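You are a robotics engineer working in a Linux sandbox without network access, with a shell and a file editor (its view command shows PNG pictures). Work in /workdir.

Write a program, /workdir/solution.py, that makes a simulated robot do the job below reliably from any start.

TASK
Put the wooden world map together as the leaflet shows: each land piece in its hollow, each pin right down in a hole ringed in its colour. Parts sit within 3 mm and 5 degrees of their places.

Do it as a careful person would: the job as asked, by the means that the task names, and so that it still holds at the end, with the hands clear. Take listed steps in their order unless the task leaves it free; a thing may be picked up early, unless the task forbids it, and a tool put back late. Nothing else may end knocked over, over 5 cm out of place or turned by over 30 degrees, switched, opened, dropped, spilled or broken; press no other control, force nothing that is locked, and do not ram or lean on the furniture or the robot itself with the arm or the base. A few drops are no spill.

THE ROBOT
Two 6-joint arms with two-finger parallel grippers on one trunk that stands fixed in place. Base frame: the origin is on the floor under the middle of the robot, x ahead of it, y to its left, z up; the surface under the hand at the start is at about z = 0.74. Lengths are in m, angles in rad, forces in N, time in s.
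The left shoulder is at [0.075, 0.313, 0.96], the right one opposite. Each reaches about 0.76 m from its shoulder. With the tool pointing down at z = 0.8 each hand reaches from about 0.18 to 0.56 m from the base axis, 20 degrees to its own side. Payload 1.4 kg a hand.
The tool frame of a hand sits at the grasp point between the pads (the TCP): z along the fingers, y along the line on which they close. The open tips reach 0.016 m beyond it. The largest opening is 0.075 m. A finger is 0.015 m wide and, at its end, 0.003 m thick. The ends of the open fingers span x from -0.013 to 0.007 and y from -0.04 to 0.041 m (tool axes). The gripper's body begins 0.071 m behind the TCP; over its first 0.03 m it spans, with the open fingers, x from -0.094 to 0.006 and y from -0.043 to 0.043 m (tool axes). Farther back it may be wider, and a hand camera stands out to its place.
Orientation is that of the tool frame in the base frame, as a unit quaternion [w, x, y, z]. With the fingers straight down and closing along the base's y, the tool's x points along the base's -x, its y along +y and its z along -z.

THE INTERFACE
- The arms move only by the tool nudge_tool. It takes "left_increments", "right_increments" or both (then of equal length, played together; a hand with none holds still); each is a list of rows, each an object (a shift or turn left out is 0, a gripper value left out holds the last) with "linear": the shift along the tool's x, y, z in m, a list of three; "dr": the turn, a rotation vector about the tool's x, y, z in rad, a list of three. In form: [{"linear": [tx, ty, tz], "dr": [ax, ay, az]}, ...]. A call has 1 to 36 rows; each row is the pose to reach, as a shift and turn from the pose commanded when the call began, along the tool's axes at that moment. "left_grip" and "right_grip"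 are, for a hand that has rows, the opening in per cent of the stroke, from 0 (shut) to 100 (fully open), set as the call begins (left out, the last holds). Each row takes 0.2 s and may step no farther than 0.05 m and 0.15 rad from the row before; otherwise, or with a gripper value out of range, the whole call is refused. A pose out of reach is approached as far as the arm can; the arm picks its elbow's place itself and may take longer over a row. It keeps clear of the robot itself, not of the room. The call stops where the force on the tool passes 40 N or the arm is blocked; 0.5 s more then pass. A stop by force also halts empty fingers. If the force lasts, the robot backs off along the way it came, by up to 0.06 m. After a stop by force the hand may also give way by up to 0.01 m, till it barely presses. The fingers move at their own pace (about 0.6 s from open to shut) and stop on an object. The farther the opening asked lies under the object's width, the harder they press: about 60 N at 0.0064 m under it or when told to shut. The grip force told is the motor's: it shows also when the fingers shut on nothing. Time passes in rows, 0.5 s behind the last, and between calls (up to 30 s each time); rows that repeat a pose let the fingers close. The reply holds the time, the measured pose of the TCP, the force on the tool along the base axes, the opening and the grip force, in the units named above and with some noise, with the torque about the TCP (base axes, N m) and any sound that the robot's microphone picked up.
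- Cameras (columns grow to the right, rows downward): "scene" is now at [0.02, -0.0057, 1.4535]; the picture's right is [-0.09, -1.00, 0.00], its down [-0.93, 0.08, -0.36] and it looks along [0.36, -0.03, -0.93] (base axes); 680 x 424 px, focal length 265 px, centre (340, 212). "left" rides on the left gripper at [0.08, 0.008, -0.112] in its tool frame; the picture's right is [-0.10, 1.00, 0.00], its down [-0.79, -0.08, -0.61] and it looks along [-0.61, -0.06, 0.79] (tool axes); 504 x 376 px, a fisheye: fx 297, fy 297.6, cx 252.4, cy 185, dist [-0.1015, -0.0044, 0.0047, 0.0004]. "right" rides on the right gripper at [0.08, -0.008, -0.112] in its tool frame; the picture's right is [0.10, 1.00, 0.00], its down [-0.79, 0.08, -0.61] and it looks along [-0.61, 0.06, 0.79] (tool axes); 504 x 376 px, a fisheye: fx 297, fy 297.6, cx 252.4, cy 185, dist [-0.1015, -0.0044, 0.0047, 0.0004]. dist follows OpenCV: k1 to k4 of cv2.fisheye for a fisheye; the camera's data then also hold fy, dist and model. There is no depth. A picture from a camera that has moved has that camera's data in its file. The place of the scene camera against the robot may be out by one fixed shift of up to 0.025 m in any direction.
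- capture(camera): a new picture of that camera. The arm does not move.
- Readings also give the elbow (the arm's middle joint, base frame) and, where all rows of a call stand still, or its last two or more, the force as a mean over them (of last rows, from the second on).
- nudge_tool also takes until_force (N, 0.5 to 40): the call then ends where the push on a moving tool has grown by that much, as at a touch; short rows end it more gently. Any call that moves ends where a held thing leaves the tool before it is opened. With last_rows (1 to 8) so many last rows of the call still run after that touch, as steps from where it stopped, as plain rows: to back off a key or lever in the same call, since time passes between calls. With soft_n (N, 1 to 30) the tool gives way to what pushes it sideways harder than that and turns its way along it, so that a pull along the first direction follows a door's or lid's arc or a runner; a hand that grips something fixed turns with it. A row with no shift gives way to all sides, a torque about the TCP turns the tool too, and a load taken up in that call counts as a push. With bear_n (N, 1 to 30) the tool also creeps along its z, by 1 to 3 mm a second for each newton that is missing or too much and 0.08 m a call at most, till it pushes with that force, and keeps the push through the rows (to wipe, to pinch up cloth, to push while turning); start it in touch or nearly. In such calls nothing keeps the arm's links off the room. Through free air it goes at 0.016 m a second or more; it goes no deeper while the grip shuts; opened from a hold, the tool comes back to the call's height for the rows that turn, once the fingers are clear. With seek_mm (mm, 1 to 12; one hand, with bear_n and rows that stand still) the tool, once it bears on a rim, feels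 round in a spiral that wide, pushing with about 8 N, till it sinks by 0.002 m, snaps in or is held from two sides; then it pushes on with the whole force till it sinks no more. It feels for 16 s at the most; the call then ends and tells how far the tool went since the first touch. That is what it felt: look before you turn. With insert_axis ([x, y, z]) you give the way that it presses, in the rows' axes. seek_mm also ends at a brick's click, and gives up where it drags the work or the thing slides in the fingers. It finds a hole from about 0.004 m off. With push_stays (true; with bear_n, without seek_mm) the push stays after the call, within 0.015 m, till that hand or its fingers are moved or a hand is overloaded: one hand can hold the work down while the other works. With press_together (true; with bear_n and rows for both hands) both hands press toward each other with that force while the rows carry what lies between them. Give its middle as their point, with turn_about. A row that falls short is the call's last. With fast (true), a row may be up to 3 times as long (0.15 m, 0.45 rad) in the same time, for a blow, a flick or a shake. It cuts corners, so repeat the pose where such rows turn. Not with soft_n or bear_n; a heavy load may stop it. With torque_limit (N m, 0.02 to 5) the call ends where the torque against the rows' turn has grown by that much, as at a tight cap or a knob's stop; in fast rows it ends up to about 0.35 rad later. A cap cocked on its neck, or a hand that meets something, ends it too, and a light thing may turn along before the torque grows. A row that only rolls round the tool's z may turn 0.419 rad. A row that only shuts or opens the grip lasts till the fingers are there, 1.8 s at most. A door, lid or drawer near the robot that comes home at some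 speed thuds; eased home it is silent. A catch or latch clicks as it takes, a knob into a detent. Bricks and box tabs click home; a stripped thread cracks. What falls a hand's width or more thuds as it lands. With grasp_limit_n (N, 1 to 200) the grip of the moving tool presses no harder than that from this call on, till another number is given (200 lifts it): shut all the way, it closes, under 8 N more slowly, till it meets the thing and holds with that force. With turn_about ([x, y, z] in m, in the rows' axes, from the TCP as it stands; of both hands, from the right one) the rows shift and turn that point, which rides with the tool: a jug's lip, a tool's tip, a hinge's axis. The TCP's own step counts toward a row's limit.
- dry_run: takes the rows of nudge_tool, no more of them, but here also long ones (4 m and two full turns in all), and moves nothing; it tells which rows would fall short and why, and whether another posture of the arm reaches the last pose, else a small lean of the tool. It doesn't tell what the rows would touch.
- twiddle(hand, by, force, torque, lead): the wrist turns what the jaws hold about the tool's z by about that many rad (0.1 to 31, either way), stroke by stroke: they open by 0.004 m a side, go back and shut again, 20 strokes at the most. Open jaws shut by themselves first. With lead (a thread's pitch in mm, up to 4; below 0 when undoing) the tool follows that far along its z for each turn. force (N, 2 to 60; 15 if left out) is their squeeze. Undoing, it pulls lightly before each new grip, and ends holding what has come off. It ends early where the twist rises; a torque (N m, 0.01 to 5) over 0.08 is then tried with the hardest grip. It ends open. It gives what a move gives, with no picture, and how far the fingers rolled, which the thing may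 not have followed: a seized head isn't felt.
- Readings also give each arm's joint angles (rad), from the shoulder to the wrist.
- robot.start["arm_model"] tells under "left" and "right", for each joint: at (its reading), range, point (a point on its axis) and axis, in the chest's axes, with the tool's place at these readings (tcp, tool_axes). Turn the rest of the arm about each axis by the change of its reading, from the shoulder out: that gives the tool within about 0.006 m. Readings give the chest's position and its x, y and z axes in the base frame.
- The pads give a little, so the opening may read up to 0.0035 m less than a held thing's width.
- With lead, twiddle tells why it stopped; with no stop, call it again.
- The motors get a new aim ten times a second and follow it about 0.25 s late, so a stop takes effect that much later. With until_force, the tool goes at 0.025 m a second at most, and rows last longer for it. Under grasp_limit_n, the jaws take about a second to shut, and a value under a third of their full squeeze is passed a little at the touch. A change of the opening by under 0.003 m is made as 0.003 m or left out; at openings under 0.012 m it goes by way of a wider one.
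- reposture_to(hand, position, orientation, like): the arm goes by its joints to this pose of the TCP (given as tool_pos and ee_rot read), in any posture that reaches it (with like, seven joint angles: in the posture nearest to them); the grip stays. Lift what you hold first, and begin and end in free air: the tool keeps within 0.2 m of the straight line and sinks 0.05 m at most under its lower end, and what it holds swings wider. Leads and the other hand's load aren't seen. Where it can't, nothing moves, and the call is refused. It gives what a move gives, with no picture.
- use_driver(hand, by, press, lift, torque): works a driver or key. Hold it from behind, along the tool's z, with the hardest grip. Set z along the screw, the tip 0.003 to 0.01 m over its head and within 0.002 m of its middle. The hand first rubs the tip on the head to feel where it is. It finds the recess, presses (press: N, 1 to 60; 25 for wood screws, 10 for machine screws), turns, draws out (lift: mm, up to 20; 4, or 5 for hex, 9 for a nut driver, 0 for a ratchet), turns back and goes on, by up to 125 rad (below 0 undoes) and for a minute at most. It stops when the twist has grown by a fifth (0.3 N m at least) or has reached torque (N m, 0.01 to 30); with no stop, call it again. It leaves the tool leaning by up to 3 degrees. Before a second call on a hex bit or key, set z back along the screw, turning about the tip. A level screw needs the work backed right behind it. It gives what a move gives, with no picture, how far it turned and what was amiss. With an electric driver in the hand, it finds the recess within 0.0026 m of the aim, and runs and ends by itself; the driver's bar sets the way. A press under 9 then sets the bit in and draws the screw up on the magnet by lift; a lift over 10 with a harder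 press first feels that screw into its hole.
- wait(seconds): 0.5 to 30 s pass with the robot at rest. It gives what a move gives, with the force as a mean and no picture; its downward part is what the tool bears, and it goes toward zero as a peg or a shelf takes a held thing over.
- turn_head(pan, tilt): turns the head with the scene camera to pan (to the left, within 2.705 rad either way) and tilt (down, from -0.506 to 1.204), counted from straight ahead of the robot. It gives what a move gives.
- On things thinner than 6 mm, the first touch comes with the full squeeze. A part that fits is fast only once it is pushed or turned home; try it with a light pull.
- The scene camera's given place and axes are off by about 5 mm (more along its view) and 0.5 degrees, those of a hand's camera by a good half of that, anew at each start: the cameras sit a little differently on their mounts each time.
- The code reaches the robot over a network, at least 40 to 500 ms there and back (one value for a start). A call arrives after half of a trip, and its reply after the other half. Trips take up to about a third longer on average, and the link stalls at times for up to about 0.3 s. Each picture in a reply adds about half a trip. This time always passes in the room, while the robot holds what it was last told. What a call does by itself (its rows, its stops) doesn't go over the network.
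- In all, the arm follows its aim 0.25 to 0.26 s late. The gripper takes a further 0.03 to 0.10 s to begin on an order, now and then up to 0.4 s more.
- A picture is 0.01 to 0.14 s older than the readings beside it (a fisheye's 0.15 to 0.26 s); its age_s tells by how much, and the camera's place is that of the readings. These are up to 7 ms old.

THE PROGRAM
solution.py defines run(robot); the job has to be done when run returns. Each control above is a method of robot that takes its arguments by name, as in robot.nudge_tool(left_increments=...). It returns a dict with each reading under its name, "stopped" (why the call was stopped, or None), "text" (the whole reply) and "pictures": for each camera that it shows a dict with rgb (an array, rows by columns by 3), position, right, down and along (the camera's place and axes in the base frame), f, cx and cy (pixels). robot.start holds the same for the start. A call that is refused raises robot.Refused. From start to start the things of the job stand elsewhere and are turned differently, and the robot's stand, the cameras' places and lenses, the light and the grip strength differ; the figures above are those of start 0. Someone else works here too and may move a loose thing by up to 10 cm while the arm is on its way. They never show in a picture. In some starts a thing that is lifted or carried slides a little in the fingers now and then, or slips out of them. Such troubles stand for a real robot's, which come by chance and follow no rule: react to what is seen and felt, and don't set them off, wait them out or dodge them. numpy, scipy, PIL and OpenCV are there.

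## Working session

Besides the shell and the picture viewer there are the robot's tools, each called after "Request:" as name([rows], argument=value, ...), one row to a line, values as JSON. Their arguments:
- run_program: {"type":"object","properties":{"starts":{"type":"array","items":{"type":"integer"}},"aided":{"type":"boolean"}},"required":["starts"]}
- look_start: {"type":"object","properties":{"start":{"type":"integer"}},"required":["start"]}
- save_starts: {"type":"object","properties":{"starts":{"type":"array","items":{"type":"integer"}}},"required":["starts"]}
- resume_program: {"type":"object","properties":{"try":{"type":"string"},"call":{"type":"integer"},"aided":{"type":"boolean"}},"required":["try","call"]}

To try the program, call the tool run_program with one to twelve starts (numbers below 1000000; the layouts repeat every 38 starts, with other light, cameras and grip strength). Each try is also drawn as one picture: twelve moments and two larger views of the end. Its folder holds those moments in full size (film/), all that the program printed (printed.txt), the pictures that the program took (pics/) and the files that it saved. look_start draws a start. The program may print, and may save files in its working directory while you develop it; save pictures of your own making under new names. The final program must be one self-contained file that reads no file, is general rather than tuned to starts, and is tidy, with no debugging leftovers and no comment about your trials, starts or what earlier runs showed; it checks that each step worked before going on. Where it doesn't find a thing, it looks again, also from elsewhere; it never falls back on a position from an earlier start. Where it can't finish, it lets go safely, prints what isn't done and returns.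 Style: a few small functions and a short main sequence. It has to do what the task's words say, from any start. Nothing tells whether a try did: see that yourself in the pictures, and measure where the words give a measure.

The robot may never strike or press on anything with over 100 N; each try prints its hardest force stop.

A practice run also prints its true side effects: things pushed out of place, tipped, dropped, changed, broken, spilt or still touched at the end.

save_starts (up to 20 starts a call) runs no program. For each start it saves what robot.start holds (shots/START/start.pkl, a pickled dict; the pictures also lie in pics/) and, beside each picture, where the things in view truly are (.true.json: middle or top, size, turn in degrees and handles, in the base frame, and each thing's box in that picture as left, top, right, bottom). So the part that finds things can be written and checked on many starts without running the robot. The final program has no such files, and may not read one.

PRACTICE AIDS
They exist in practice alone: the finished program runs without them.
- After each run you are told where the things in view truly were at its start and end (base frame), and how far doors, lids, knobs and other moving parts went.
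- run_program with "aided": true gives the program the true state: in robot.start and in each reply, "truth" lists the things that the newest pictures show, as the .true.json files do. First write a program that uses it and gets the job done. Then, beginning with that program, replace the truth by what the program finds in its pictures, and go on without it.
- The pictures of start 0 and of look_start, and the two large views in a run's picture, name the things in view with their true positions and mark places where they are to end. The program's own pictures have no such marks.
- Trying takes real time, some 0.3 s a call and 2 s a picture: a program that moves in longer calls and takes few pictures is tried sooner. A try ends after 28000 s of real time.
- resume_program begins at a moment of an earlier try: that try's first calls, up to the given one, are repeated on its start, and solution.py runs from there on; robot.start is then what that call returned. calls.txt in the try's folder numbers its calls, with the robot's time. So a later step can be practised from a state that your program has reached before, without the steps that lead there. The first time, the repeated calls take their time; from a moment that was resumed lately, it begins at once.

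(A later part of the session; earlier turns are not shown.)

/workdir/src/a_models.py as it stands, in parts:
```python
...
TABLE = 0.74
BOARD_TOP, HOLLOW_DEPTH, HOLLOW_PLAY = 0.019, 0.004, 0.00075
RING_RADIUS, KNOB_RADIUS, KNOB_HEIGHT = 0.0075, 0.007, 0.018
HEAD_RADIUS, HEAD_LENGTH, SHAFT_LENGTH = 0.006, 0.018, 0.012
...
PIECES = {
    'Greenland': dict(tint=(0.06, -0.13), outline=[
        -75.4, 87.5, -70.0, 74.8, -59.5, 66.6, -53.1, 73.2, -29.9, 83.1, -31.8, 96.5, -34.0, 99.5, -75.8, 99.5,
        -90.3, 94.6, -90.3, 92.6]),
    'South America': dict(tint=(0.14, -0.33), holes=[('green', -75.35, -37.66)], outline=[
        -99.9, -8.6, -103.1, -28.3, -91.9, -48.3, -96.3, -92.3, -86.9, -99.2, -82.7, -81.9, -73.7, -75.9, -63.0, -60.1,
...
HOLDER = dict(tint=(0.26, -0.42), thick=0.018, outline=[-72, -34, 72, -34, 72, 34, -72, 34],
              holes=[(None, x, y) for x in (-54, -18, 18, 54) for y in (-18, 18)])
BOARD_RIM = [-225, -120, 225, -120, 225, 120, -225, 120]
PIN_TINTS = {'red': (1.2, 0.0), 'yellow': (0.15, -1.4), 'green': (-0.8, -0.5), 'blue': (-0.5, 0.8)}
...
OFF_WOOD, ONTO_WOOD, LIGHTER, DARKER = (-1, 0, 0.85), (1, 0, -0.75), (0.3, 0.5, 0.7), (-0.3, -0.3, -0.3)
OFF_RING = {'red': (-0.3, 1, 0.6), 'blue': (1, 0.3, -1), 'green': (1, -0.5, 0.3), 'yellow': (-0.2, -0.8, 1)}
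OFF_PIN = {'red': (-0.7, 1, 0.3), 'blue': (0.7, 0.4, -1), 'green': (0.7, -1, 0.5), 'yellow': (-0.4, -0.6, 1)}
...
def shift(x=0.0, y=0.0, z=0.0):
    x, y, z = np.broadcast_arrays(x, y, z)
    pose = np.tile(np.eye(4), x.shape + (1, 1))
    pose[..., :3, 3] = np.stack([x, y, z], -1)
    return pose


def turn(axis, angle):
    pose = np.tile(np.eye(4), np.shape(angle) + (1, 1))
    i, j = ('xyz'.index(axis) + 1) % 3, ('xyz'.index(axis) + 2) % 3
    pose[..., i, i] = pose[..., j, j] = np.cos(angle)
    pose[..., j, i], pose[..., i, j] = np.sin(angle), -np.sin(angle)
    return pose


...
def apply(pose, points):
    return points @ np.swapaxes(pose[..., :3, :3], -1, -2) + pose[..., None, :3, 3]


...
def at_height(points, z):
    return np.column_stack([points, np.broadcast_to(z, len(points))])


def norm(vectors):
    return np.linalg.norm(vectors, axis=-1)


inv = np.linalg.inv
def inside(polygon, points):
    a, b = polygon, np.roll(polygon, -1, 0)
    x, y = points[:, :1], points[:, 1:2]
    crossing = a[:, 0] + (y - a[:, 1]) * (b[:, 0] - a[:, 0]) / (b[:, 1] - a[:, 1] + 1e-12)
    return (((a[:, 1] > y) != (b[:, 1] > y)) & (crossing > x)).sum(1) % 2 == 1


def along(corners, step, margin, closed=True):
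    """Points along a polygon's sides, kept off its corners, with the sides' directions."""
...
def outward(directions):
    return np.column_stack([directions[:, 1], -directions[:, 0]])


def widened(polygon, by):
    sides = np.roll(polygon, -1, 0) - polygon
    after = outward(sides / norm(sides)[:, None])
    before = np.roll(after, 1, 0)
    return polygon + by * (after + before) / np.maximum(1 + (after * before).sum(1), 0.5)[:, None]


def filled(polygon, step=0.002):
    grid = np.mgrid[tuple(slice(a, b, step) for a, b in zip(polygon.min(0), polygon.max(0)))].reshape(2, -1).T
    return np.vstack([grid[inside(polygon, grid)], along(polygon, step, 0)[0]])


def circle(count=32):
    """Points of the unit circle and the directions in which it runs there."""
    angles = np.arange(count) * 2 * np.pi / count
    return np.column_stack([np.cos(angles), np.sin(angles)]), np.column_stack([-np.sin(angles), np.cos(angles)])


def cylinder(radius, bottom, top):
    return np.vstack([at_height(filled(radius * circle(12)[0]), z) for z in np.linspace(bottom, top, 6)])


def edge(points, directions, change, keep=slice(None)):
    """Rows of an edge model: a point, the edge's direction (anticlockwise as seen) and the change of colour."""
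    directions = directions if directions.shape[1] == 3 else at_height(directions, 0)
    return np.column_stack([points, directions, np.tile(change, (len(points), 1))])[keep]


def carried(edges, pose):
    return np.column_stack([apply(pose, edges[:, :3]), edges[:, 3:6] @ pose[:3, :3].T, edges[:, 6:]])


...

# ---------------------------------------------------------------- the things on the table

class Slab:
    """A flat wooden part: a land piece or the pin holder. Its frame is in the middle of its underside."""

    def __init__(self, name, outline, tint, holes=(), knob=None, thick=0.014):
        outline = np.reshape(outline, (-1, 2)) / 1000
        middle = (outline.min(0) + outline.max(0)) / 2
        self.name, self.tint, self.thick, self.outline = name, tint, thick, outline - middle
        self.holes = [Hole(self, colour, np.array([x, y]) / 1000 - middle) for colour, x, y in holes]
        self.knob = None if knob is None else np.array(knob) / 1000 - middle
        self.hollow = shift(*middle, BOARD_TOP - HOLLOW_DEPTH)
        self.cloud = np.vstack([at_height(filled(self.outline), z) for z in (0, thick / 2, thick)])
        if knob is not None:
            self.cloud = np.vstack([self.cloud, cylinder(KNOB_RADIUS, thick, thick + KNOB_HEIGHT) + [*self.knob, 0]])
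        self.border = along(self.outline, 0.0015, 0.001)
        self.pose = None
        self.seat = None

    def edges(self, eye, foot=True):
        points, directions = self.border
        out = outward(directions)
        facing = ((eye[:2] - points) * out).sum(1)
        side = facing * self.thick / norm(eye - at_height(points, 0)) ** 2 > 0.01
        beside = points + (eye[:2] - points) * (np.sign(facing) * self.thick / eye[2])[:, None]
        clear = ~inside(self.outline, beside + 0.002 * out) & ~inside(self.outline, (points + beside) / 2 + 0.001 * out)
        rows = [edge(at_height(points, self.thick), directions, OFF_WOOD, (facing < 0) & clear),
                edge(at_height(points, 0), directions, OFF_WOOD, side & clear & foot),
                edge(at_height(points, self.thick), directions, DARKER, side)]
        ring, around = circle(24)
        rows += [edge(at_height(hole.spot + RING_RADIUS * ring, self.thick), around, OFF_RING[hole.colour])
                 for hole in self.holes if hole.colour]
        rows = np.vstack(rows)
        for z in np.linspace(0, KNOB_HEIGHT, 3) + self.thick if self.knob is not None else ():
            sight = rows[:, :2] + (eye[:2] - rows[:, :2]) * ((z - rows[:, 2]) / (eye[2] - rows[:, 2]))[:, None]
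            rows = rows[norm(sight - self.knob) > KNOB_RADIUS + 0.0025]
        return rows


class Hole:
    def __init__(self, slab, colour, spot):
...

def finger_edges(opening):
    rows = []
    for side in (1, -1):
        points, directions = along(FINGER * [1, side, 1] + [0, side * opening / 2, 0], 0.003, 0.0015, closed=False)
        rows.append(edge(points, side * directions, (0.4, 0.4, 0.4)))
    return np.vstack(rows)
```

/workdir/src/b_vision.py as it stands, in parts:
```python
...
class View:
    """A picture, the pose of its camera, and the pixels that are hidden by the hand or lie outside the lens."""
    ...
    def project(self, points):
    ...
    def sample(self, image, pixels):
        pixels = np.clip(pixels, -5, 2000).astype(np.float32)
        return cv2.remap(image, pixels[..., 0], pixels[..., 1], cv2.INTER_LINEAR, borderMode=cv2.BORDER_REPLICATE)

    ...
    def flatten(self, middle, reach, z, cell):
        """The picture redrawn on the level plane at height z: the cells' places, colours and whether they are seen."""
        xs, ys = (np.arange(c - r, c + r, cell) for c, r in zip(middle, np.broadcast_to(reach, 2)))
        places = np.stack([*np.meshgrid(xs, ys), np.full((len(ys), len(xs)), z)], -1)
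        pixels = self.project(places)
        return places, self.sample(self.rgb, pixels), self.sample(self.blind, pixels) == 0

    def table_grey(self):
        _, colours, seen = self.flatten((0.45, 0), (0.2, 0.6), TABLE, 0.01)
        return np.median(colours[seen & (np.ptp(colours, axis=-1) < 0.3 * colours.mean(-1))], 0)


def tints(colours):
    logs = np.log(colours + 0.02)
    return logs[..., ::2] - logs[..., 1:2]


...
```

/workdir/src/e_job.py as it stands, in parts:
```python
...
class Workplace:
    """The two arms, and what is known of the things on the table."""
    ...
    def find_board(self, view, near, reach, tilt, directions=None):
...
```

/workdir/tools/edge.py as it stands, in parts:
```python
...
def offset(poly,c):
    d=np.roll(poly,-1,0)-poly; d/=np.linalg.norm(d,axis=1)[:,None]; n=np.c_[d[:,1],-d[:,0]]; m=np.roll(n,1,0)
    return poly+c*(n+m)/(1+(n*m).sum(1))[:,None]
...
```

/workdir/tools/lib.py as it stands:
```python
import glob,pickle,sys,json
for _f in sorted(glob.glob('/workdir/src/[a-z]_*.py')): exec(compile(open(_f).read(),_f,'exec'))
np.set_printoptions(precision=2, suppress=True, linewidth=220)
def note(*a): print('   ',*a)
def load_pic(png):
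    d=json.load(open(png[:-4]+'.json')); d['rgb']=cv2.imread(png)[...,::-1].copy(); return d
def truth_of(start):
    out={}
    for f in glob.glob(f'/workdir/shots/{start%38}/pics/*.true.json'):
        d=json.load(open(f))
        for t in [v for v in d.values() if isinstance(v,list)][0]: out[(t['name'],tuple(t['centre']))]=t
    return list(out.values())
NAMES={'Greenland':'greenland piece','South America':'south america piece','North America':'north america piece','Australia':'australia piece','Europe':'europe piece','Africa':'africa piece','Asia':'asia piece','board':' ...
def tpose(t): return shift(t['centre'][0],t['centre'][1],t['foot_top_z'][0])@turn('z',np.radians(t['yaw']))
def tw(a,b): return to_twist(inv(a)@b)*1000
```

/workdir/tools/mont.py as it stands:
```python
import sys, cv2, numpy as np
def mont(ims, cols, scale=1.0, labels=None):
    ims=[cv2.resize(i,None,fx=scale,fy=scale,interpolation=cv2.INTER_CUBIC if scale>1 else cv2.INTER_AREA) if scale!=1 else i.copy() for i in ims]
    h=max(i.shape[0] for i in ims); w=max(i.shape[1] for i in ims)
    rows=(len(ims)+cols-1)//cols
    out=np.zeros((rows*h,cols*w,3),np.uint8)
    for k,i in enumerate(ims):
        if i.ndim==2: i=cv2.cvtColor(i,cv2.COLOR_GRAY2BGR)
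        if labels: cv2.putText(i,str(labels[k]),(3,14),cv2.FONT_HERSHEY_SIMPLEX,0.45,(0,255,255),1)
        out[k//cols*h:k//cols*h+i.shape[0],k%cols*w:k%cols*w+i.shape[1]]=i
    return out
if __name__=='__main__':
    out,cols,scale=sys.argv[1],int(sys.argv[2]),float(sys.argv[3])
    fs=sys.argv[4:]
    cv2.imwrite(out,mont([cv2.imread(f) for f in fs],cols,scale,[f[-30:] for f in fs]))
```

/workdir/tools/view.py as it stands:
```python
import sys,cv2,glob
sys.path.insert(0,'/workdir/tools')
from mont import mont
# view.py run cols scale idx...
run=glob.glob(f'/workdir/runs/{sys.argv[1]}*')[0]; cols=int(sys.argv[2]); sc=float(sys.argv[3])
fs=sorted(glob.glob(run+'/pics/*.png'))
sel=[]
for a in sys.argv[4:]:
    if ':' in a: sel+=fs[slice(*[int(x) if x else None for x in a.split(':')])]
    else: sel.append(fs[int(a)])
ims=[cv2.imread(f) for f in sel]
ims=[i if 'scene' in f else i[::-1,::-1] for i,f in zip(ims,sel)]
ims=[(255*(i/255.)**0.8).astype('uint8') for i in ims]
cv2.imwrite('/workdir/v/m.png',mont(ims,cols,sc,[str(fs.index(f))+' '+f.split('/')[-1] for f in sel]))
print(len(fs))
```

View /workdir/v/m.png

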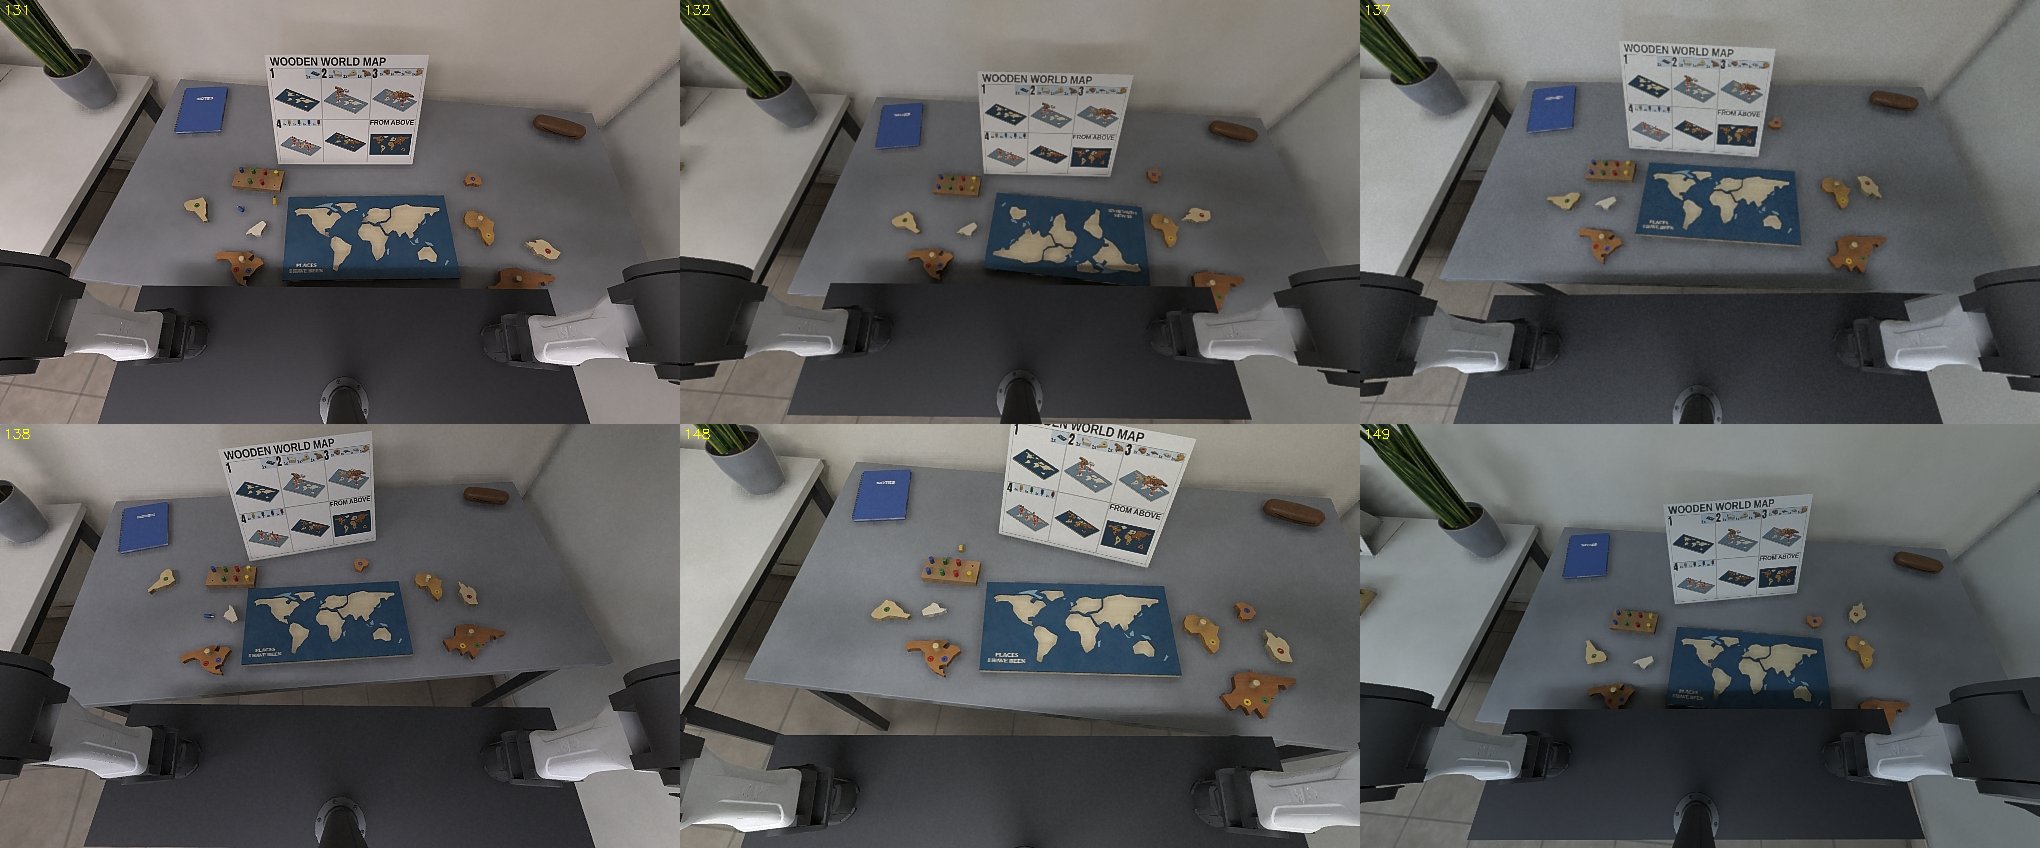

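```bash
cd /workdir && cp -r src src_v1 && python - <<'EOF'
s=open('src/a_models.py').read()
a=s.index('# ---------------------------------------------------------------- the things on the table'); b=s.index('def finger_edges')
new='''# ---------------------------------------------------------------- the things on the table

class Thing:
    """Something with a pose, which it keeps relative to whatever it is in: a place, a part or a hand."""

    def __init__(self, name, pose=None, within=None):
        self.name, self.offset, self.within = name, pose, within

    @property
    def pose(self):
        if self.within is None:
            return self.offset
        return None if self.within.pose is None else self.within.pose @ self.offset

    def put(self, pose, within=None):
        self.offset, self.within = pose if within is None else inv(within.pose) @ pose, within


class Place(Thing):
    """Where a part may be put: a hollow, a hole or a spot on the bare table."""

    def __init__(self, name, pose, within=None, depth=0.0, colour=None):
        super().__init__(name, pose, within)
        self.depth, self.colour = depth, colour


class Slab(Thing):
    """A flat wooden part: a land piece or the pin holder. Its frame is in the middle of its underside."""

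    def __init__(self, name, outline, tint, holes=(), knob=None, thick=0.014, board=None):
        super().__init__(name)
        outline = np.reshape(outline, (-1, 2)) / 1000
        middle = (outline.min(0) + outline.max(0)) / 2
        self.tint, self.thick, self.outline = tint, thick, outline - middle
        self.holes = [Place('hole in ' + name, shift(*np.array([x, y]) / 1000 - middle, thick), self, SHAFT_LENGTH, colour)
                      for colour, x, y in holes]
        self.knob = None if knob is None else np.array(knob) / 1000 - middle
        self.hollow = Place('hollow', shift(*middle, BOARD_TOP - HOLLOW_DEPTH), board, HOLLOW_DEPTH)
        self.cloud = np.vstack([at_height(filled(self.outline), z) for z in (0, thick / 2, thick)])
        if knob is not None:
            self.cloud = np.vstack([self.cloud, cylinder(KNOB_RADIUS, thick, thick + KNOB_HEIGHT) + [*self.knob, 0]])
        self.border = along(self.outline, 0.0015, 0.001)

    def edges(self, eye, foot=True):
        points, directions = self.border
        out = outward(directions)
        facing = ((eye[:2] - points) * out).sum(1)
        side = facing * self.thick / norm(eye - at_height(points, 0)) ** 2 > 0.01
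        beside = points + (eye[:2] - points) * (np.sign(facing) * self.thick / eye[2])[:, None]
        clear = ~inside(self.outline, beside + 0.002 * out) & ~inside(self.outline, (points + beside) / 2 + 0.001 * out)
        rows = [edge(at_height(points, self.thick), directions, OFF_WOOD, (facing < 0) & clear),
                edge(at_height(points, 0), directions, OFF_WOOD, side & clear & foot),
                edge(at_height(points, self.thick), directions, DARKER, side)]
        ring, around = circle(24)
        rows += [edge(apply(hole.offset, at_height(RING_RADIUS * ring, 0)), around, OFF_RING[hole.colour])
                 for hole in self.holes if hole.colour]
        rows = np.vstack(rows)
        for z in np.linspace(0, KNOB_HEIGHT, 3) + self.thick if self.knob is not None else ():
            sight = rows[:, :2] + (eye[:2] - rows[:, :2]) * ((z - rows[:, 2]) / (eye[2] - rows[:, 2]))[:, None]
            rows = rows[norm(sight - self.knob) > KNOB_RADIUS + 0.0025]
        return rows


class Pin(Thing):
    """A map pin. Its frame is under its head, with z toward the head's top."""

    def __init__(self, colour):
        super().__init__(colour + ' pin')
        self.colour, self.tint = colour, PIN_TINTS[colour]
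        self.cloud = np.vstack([cylinder(HEAD_RADIUS, 0, HEAD_LENGTH), cylinder(0.002, -SHAFT_LENGTH, 0)])

    def edges(self, eye, foot=True):
        ring, around = circle(28)
        near = ring @ eye[:2] - HEAD_RADIUS
        rows = []
        for z, way in ((HEAD_LENGTH, 1), (0, -1))[:1 + foot]:
            end_seen = way * (eye[2] - z) > 0
            shown = (near if not end_seen else -near) > 0.2 * norm(eye[:2])
            rows.append(edge(at_height(HEAD_RADIUS * ring, z), around * (way if end_seen else -way),
                             OFF_PIN[self.colour], shown))
        across = np.array([-eye[1], eye[0]]) / norm(eye[:2])
        heights = np.linspace(0.002 if foot else 0.008, HEAD_LENGTH - 0.002, 10)
        for way in (1, -1):
            rows.append(edge(at_height(np.tile(way * HEAD_RADIUS * across, (10, 1)), heights),
                             np.tile([0, 0, way], (10, 1)), OFF_PIN[self.colour]))
        return np.vstack(rows)


class Board(Thing):
    """The board with its hollows and their pieces. Its frame is in the middle of its underside."""

    def __init__(self):
        super().__init__('board')
        self.pieces = [Slab(name, board=self, **drawing) for name, drawing in PIECES.items()]
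        self.outline = np.reshape(BOARD_RIM, (-1, 2)) / 1000
        self.hollows = {piece: widened(piece.outline, HOLLOW_PLAY) + piece.hollow.offset[:2, 3] for piece in self.pieces}
        self.cloud = at_height(filled(self.outline), BOARD_TOP)

    def edges(self, eye, foot=True):
        points, directions = along(self.outline, 0.004, 0.003)
        facing = ((eye[:2] - points) * outward(directions)).sum(1)
        rows = [edge(at_height(points, BOARD_TOP), directions, ONTO_WOOD, (facing < -0.01) | (facing > 0.04))]
        for piece, hollow in self.hollows.items():
            if piece.within is piece.hollow:
                seat = piece.hollow.offset @ piece.offset
                rows.append(carried(piece.edges(apply(inv(seat), eye[None])[0], foot=False), seat))
                continue
            points, directions = along(hollow, 0.002, 0.0012)
            out = outward(directions)
            far = ((eye[:2] - points) * out).sum(1) < 0
            beside = points + (eye[:2] - points) * (np.where(far, 1, -1) * HOLLOW_DEPTH / (eye[2] - BOARD_TOP))[:, None]
            clear = inside(hollow, beside - 0.001 * out) & inside(hollow, beside - 0.003 * out)
            rows.append(edge(at_height(points, BOARD_TOP - HOLLOW_DEPTH * far), directions, OFF_WOOD, clear))
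        return np.vstack(rows)


class Leaflet(Thing):
    """The standing leaflet as an obstacle, with room to spare. Its frame is at its foot, with x toward its back."""

    def __init__(self):
        super().__init__('leaflet')
        ground = filled(rectangle(-0.008, 0.2, 0.218))
        self.cloud = at_height(ground, np.minimum(2.1 * (ground[:, 0] + 0.01), 0.28))


'''
s=s[:a]+new+s[b:]
s=s.replace('''def circle(count=32):''','''def rectangle(near, far, half_width):
    return np.array([[near, -half_width], [far, -half_width], [far, half_width], [near, half_width]])


def circle(count=32):''')
open('src/a_models.py','w').write(s)
EOF
cat > tools/t_over.py <<'EOF'
exec(open('/workdir/tools/lib.py').read())
import os
def overviews():
    for d in sorted(glob.glob('/workdir/runs/01[01]_start*')):
        yield int(d.split('start')[1]), load_pic(sorted(glob.glob(d+'/pics/*scene.png'))[1])
if __name__=='__main__':
    from mont import mont
    ims=[]
    for s,p in list(overviews())[::3]:
        v=View(p); v.grey=v.table_grey()
        pl,c,seen=v.flatten((0.45,0),(0.4,0.8),TABLE,0.003)
        im=np.clip(c/v.grey*110,0,255).astype('uint8')[...,::-1].copy()
        for z,col in ((0.9,(0,0,255)),(0.8,(0,255,0))):
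            q=at_height(rectangle(-0.1,0.165,0.425),z); e=v.pose[:3,3]; q=e+(q-e)*((TABLE-e[2])/(z-e[2]))
            cv2.polylines(im,[np.int32((q[:,:2]-pl[0,0,:2])/0.003)],True,col,1)
        ims.append(np.ascontiguousarray(im.transpose(1,0,2)[::-1,::-1]))
    cv2.imwrite('/workdir/v/m.png',mont(ims[:6],3,1.2))
EOF
cd tools && python t_over.py
```

```text
(no output)
```

View /workdir/v/m.png

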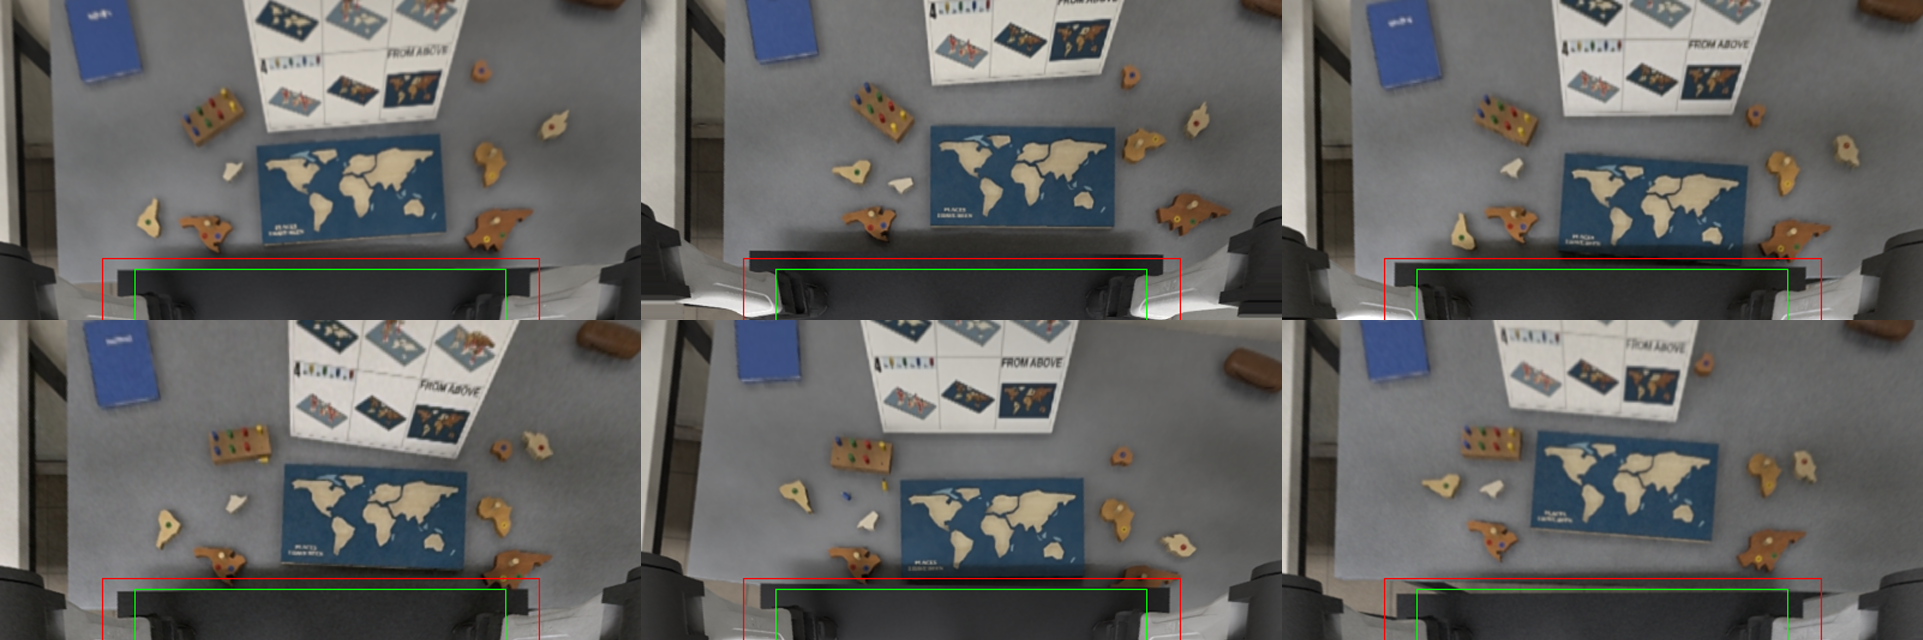

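```bash
cd /workdir && cat > tools/t_stat.py <<'EOF'
from t_over import *
class W: pass
B=Board(); holder=Slab('pin holder',**HOLDER)
w=W(); w.board=B
stat={}
def holder_truth(T):
    pins=[t for t in T if 'map pin' in t['name'] and t['tilt']<5]
    col={'blue':-54,'green':-18,'red':18,'yellow':54}
    R=turn('z',np.radians(pins[0]['yaw']))[:2,:2]
    loc=np.array([np.array(t['centre'][:2])@R-[col[t['name'].split()[0]]/1000,0] for t in pins])
    if np.ptp(loc[:,1])<0.02: return None
    return shift(*(R@[loc[:,0].mean(),(loc[:,1].min()+loc[:,1].max())/2]),TABLE)@turn('z',np.radians(pins[0]['yaw']))
def fixed():
  for s,p in overviews():
    T=truth_of(s); tt={t['name']:t for t in T}
    v=View(p); v.grey=v.table_grey()
    seen=Workplace.find_board(w,v,shift(0.4,0,0),0.3,0.01,np.radians(np.arange(0,360,4)))
    v.pose=tpose(tt['map board'])@inv(seen)@v.pose
    yield s,v,T,tt
if __name__=='__main__':
  note=lambda *a:None
  import t_over; t_over.note=note
  for s,v,T,tt in fixed():
    for q in B.pieces+[holder]:
        P=holder_truth(T) if q is holder else tpose(tt[NAMES[q.name]]) if NAMES[q.name] in tt else None
        if P is None: continue
        pts=filled(q.outline); pts=pts[inside(widened(q.outline,-0.004),pts)]
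        c=v.sample(v.rgb,v.project(apply(P,at_height(pts,q.thick)))[None])[0]/v.grey
        stat.setdefault(q.name,[]).append([*np.median(tints(c),0),np.log(np.median(c[:,1]))])
    for t in T:
        if 'map pin' in t['name']:
            P=np.array([t['centre'][0],t['centre'][1],t['foot_top_z'][1]-0.004])
            g=np.mgrid[-4:5,-4:5].reshape(2,-1).T*0.5
            c=v.sample(v.rgb,(v.project(P[None])+g)[None])[0]/v.grey; tn=tints(c)
            k=np.argmax(tn@np.array(PIN_TINTS[t['name'].split()[0]]))
            stat.setdefault(t['name']+(' lying' if t['tilt']>5 else ''),[]).append([*tn[k],np.log(c[k,1])])
  for k,a in stat.items(): a=np.array(a); print(k,len(a),np.median(a,0),a.min(0),a.max(0))
EOF
cd tools && python t_stat.py
```

```text
Greenland 20 [ 0.06 -0.14  0.48] [ 0.05 -0.15  0.44] [ 0.07 -0.12  0.54]
South America 20 [ 0.14 -0.34  0.36] [ 0.12 -0.36  0.3 ] [ 0.15 -0.32  0.46]
North America 20 [ 0.37 -0.5  -0.15] [ 0.36 -0.54 -0.87] [ 0.39 -0.48 -0.06]
Australia 20 [ 0.33 -0.33 -0.21] [ 0.3  -0.4  -0.36] [ 0.35 -0.25 -0.04]
Europe 20 [ 0.13 -0.28  0.18] [ 0.11 -0.29  0.04] [ 0.14 -0.26  0.33]
Africa 20 [ 0.29 -0.55 -0.04] [ 0.27 -0.59 -0.19] [ 0.3  -0.54  0.09]
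Asia 20 [ 0.41 -0.48 -0.38] [ 0.01 -0.55 -1.22] [ 0.44 -0.01 -0.28]
pin holder 19 [ 0.26 -0.38 -0.18] [ 0.25 -0.41 -0.25] [ 0.27 -0.36 -0.1 ]
blue map pin 36 [-0.15  0.47 -0.75] [-0.31  0.31 -1.37] [ 0.01  0.57 -0.49]
green map pin 39 [-0.32 -0.64 -0.5 ] [-0.48 -0.94 -0.85] [-0.12 -0.5  -0.32]
red map pin 35 [ 1.11 -0.39 -1.33] [ 0.89 -0.6  -1.83] [ 1.48 -0.2  -1.  ]
yellow map pin 31 [ 0.23 -1.19 -0.07] [ 0.17 -1.56 -0.42] [ 0.28 -0.89  0.28]
yellow map pin lying 3 [ 0.2  -0.96 -0.27] [ 0.18 -1.28 -0.45] [ 0.28 -0.82  0.13]
blue map pin lying 3 [-0.24  0.42 -0.29] [-0.27  0.41 -0.46] [-0.24  0.46 -0.27]
```

```bash
cd /workdir && python tools/view.py 005 6 0.6 0:30 && grep -n "def run" -A32 runs/005_start17/solution.py | tail -40
```

```text
73
76:def run(robot):
77-    b=Bot(robot)
78-    T={t['name']:np.array(t['centre']) for t in robot.start['truth']}
79-    b.move('right',[0.3,-0.45,0.95],down(-0.5))
80-    b.move('left',[0.25,0.5,0.95],down(0.7))
81-    b.call('turn_head',pan=0.0,tilt=1.1); o=b.call('capture',camera='scene')
82-    T.update({t['name']:np.array(t['centre']) for t in o['truth']})
83-    B=T['map board']+[0,0,0.01]
84-    for h,names in (('left',['north america piece','south america piece','greenland piece']),('right',['asia piece','africa piece','europe piece','australia piece'])):
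85-        for n in names:
86-            c=T[n]; print(n)
87-            for dy,lean in ((-1.6,-0.3),(-0.8,0.),(0,-0.3),(0,0),(0.8,0.),(1.6,-0.3)):
88-                b.look(h,c,0.21 if n[:2] in('no','as') else 0.18,az(h,c)+dy,lean,0.3)
89-        print('board')
90-        for dx,dy in ((0.04,0.14),(-0.04,0.12),(0.04,0),(-0.04,0),(0.04,-0.14),(-0.04,-0.14)):
91-            c=B+[dx,dy,0]
92-            if dy*SIDE[h]<0: continue
93-            for dyaw in (-1.3,0,1.3):
94-                b.look(h,c,0.22,az(h,c)+dyaw,-0.15,0.3)
95-        b.look(h,B,0.4,az(h,B),0.,0.3)
96-        if h=='left':
97-            for c in ([0.409,0.301,0.746],[0.437,0.202,0.746],[0.505,0.255,0.76]):
98-                b.look(h,c,0.18,az(h,c),0.1,0.25); b.look(h,c,0.18,az(h,c)+1,0.,0.25)
99-        b.move(h,[0.25,0.5*SIDE[h],0.95],down(0.7*SIDE[h]))
100-    b.save()
```

View /workdir/v/m.png

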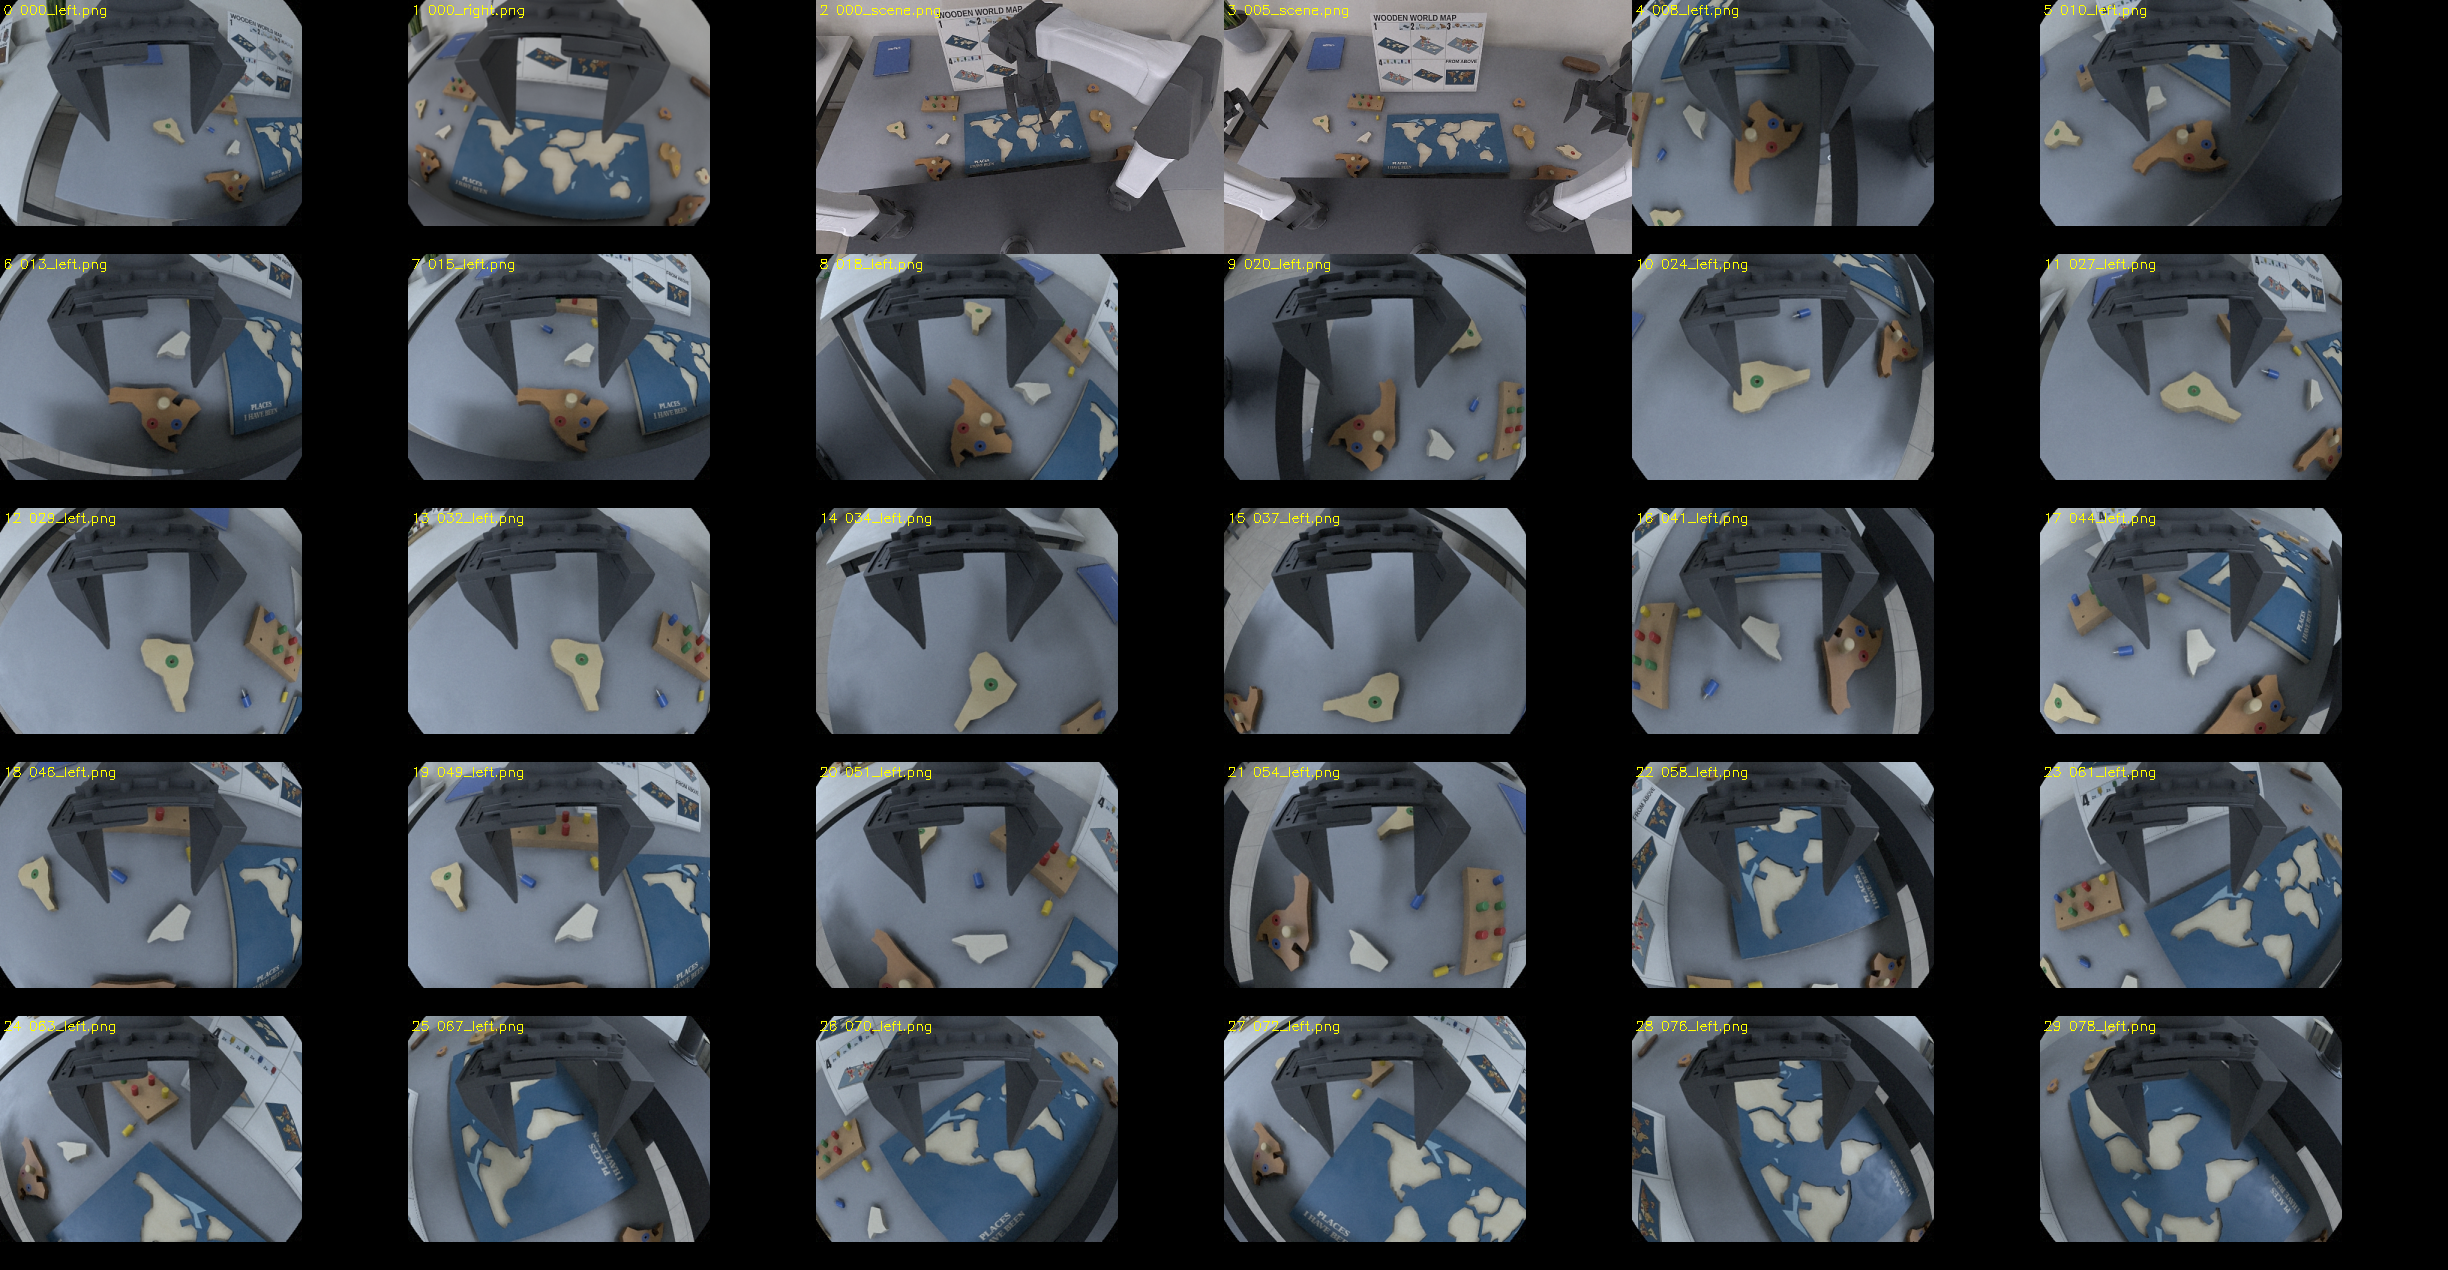

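```bash
cd /workdir && cat > tools/t_pin0.py <<'EOF'
exec(open('/workdir/tools/lib.py').read())
from mont import mont
fs=sorted(glob.glob('/workdir/runs/005_start17/pics/*left.png'))
ims=[]
for f in fs[1:]:
    p=load_pic(f); v=View(p); g=v.table_grey()
    t=tints(v.rgb/g)
    for name,m in (('blue',(t[...,1]-t[...,0]>0.7)&(t[...,1]>0.4)),('yellow',t[...,1]<-1.0)):
        n,lab,st,ce=cv2.connectedComponentsWithStats(m.astype('uint8'))
        P={'blue':[0.409,0.301,0.746],'yellow':[0.437,0.202,0.746]}[name]
        px=v.project(np.array([P]))[0]
        ks=[k for k in range(1,n) if 200<st[k,4]<900 and norm(ce[k]-px)<45]
        if ks:
            k=ks[0]; c=cv2.getRectSubPix(p['rgb'],(64,64),tuple(ce[k])); ims.append(np.clip(c[...,::-1]*1.4,0,255).astype('uint8'))
            if len(ims)%3==0: print(name,np.median(t[lab==k],0),np.log(np.median((v.rgb/g)[lab==k][:,1])))
cv2.imwrite('/workdir/v/m.png',mont(ims[:24],8,3))
EOF
cd tools && python t_pin0.py
```

```text
blue [-0.38  0.57] -0.260796
blue [-0.38  0.52] -0.47660622
yellow [ 0.2  -1.22] 0.32422492
blue [-0.4   0.53] -0.4901706
yellow [ 0.19 -1.22] 0.301602
```

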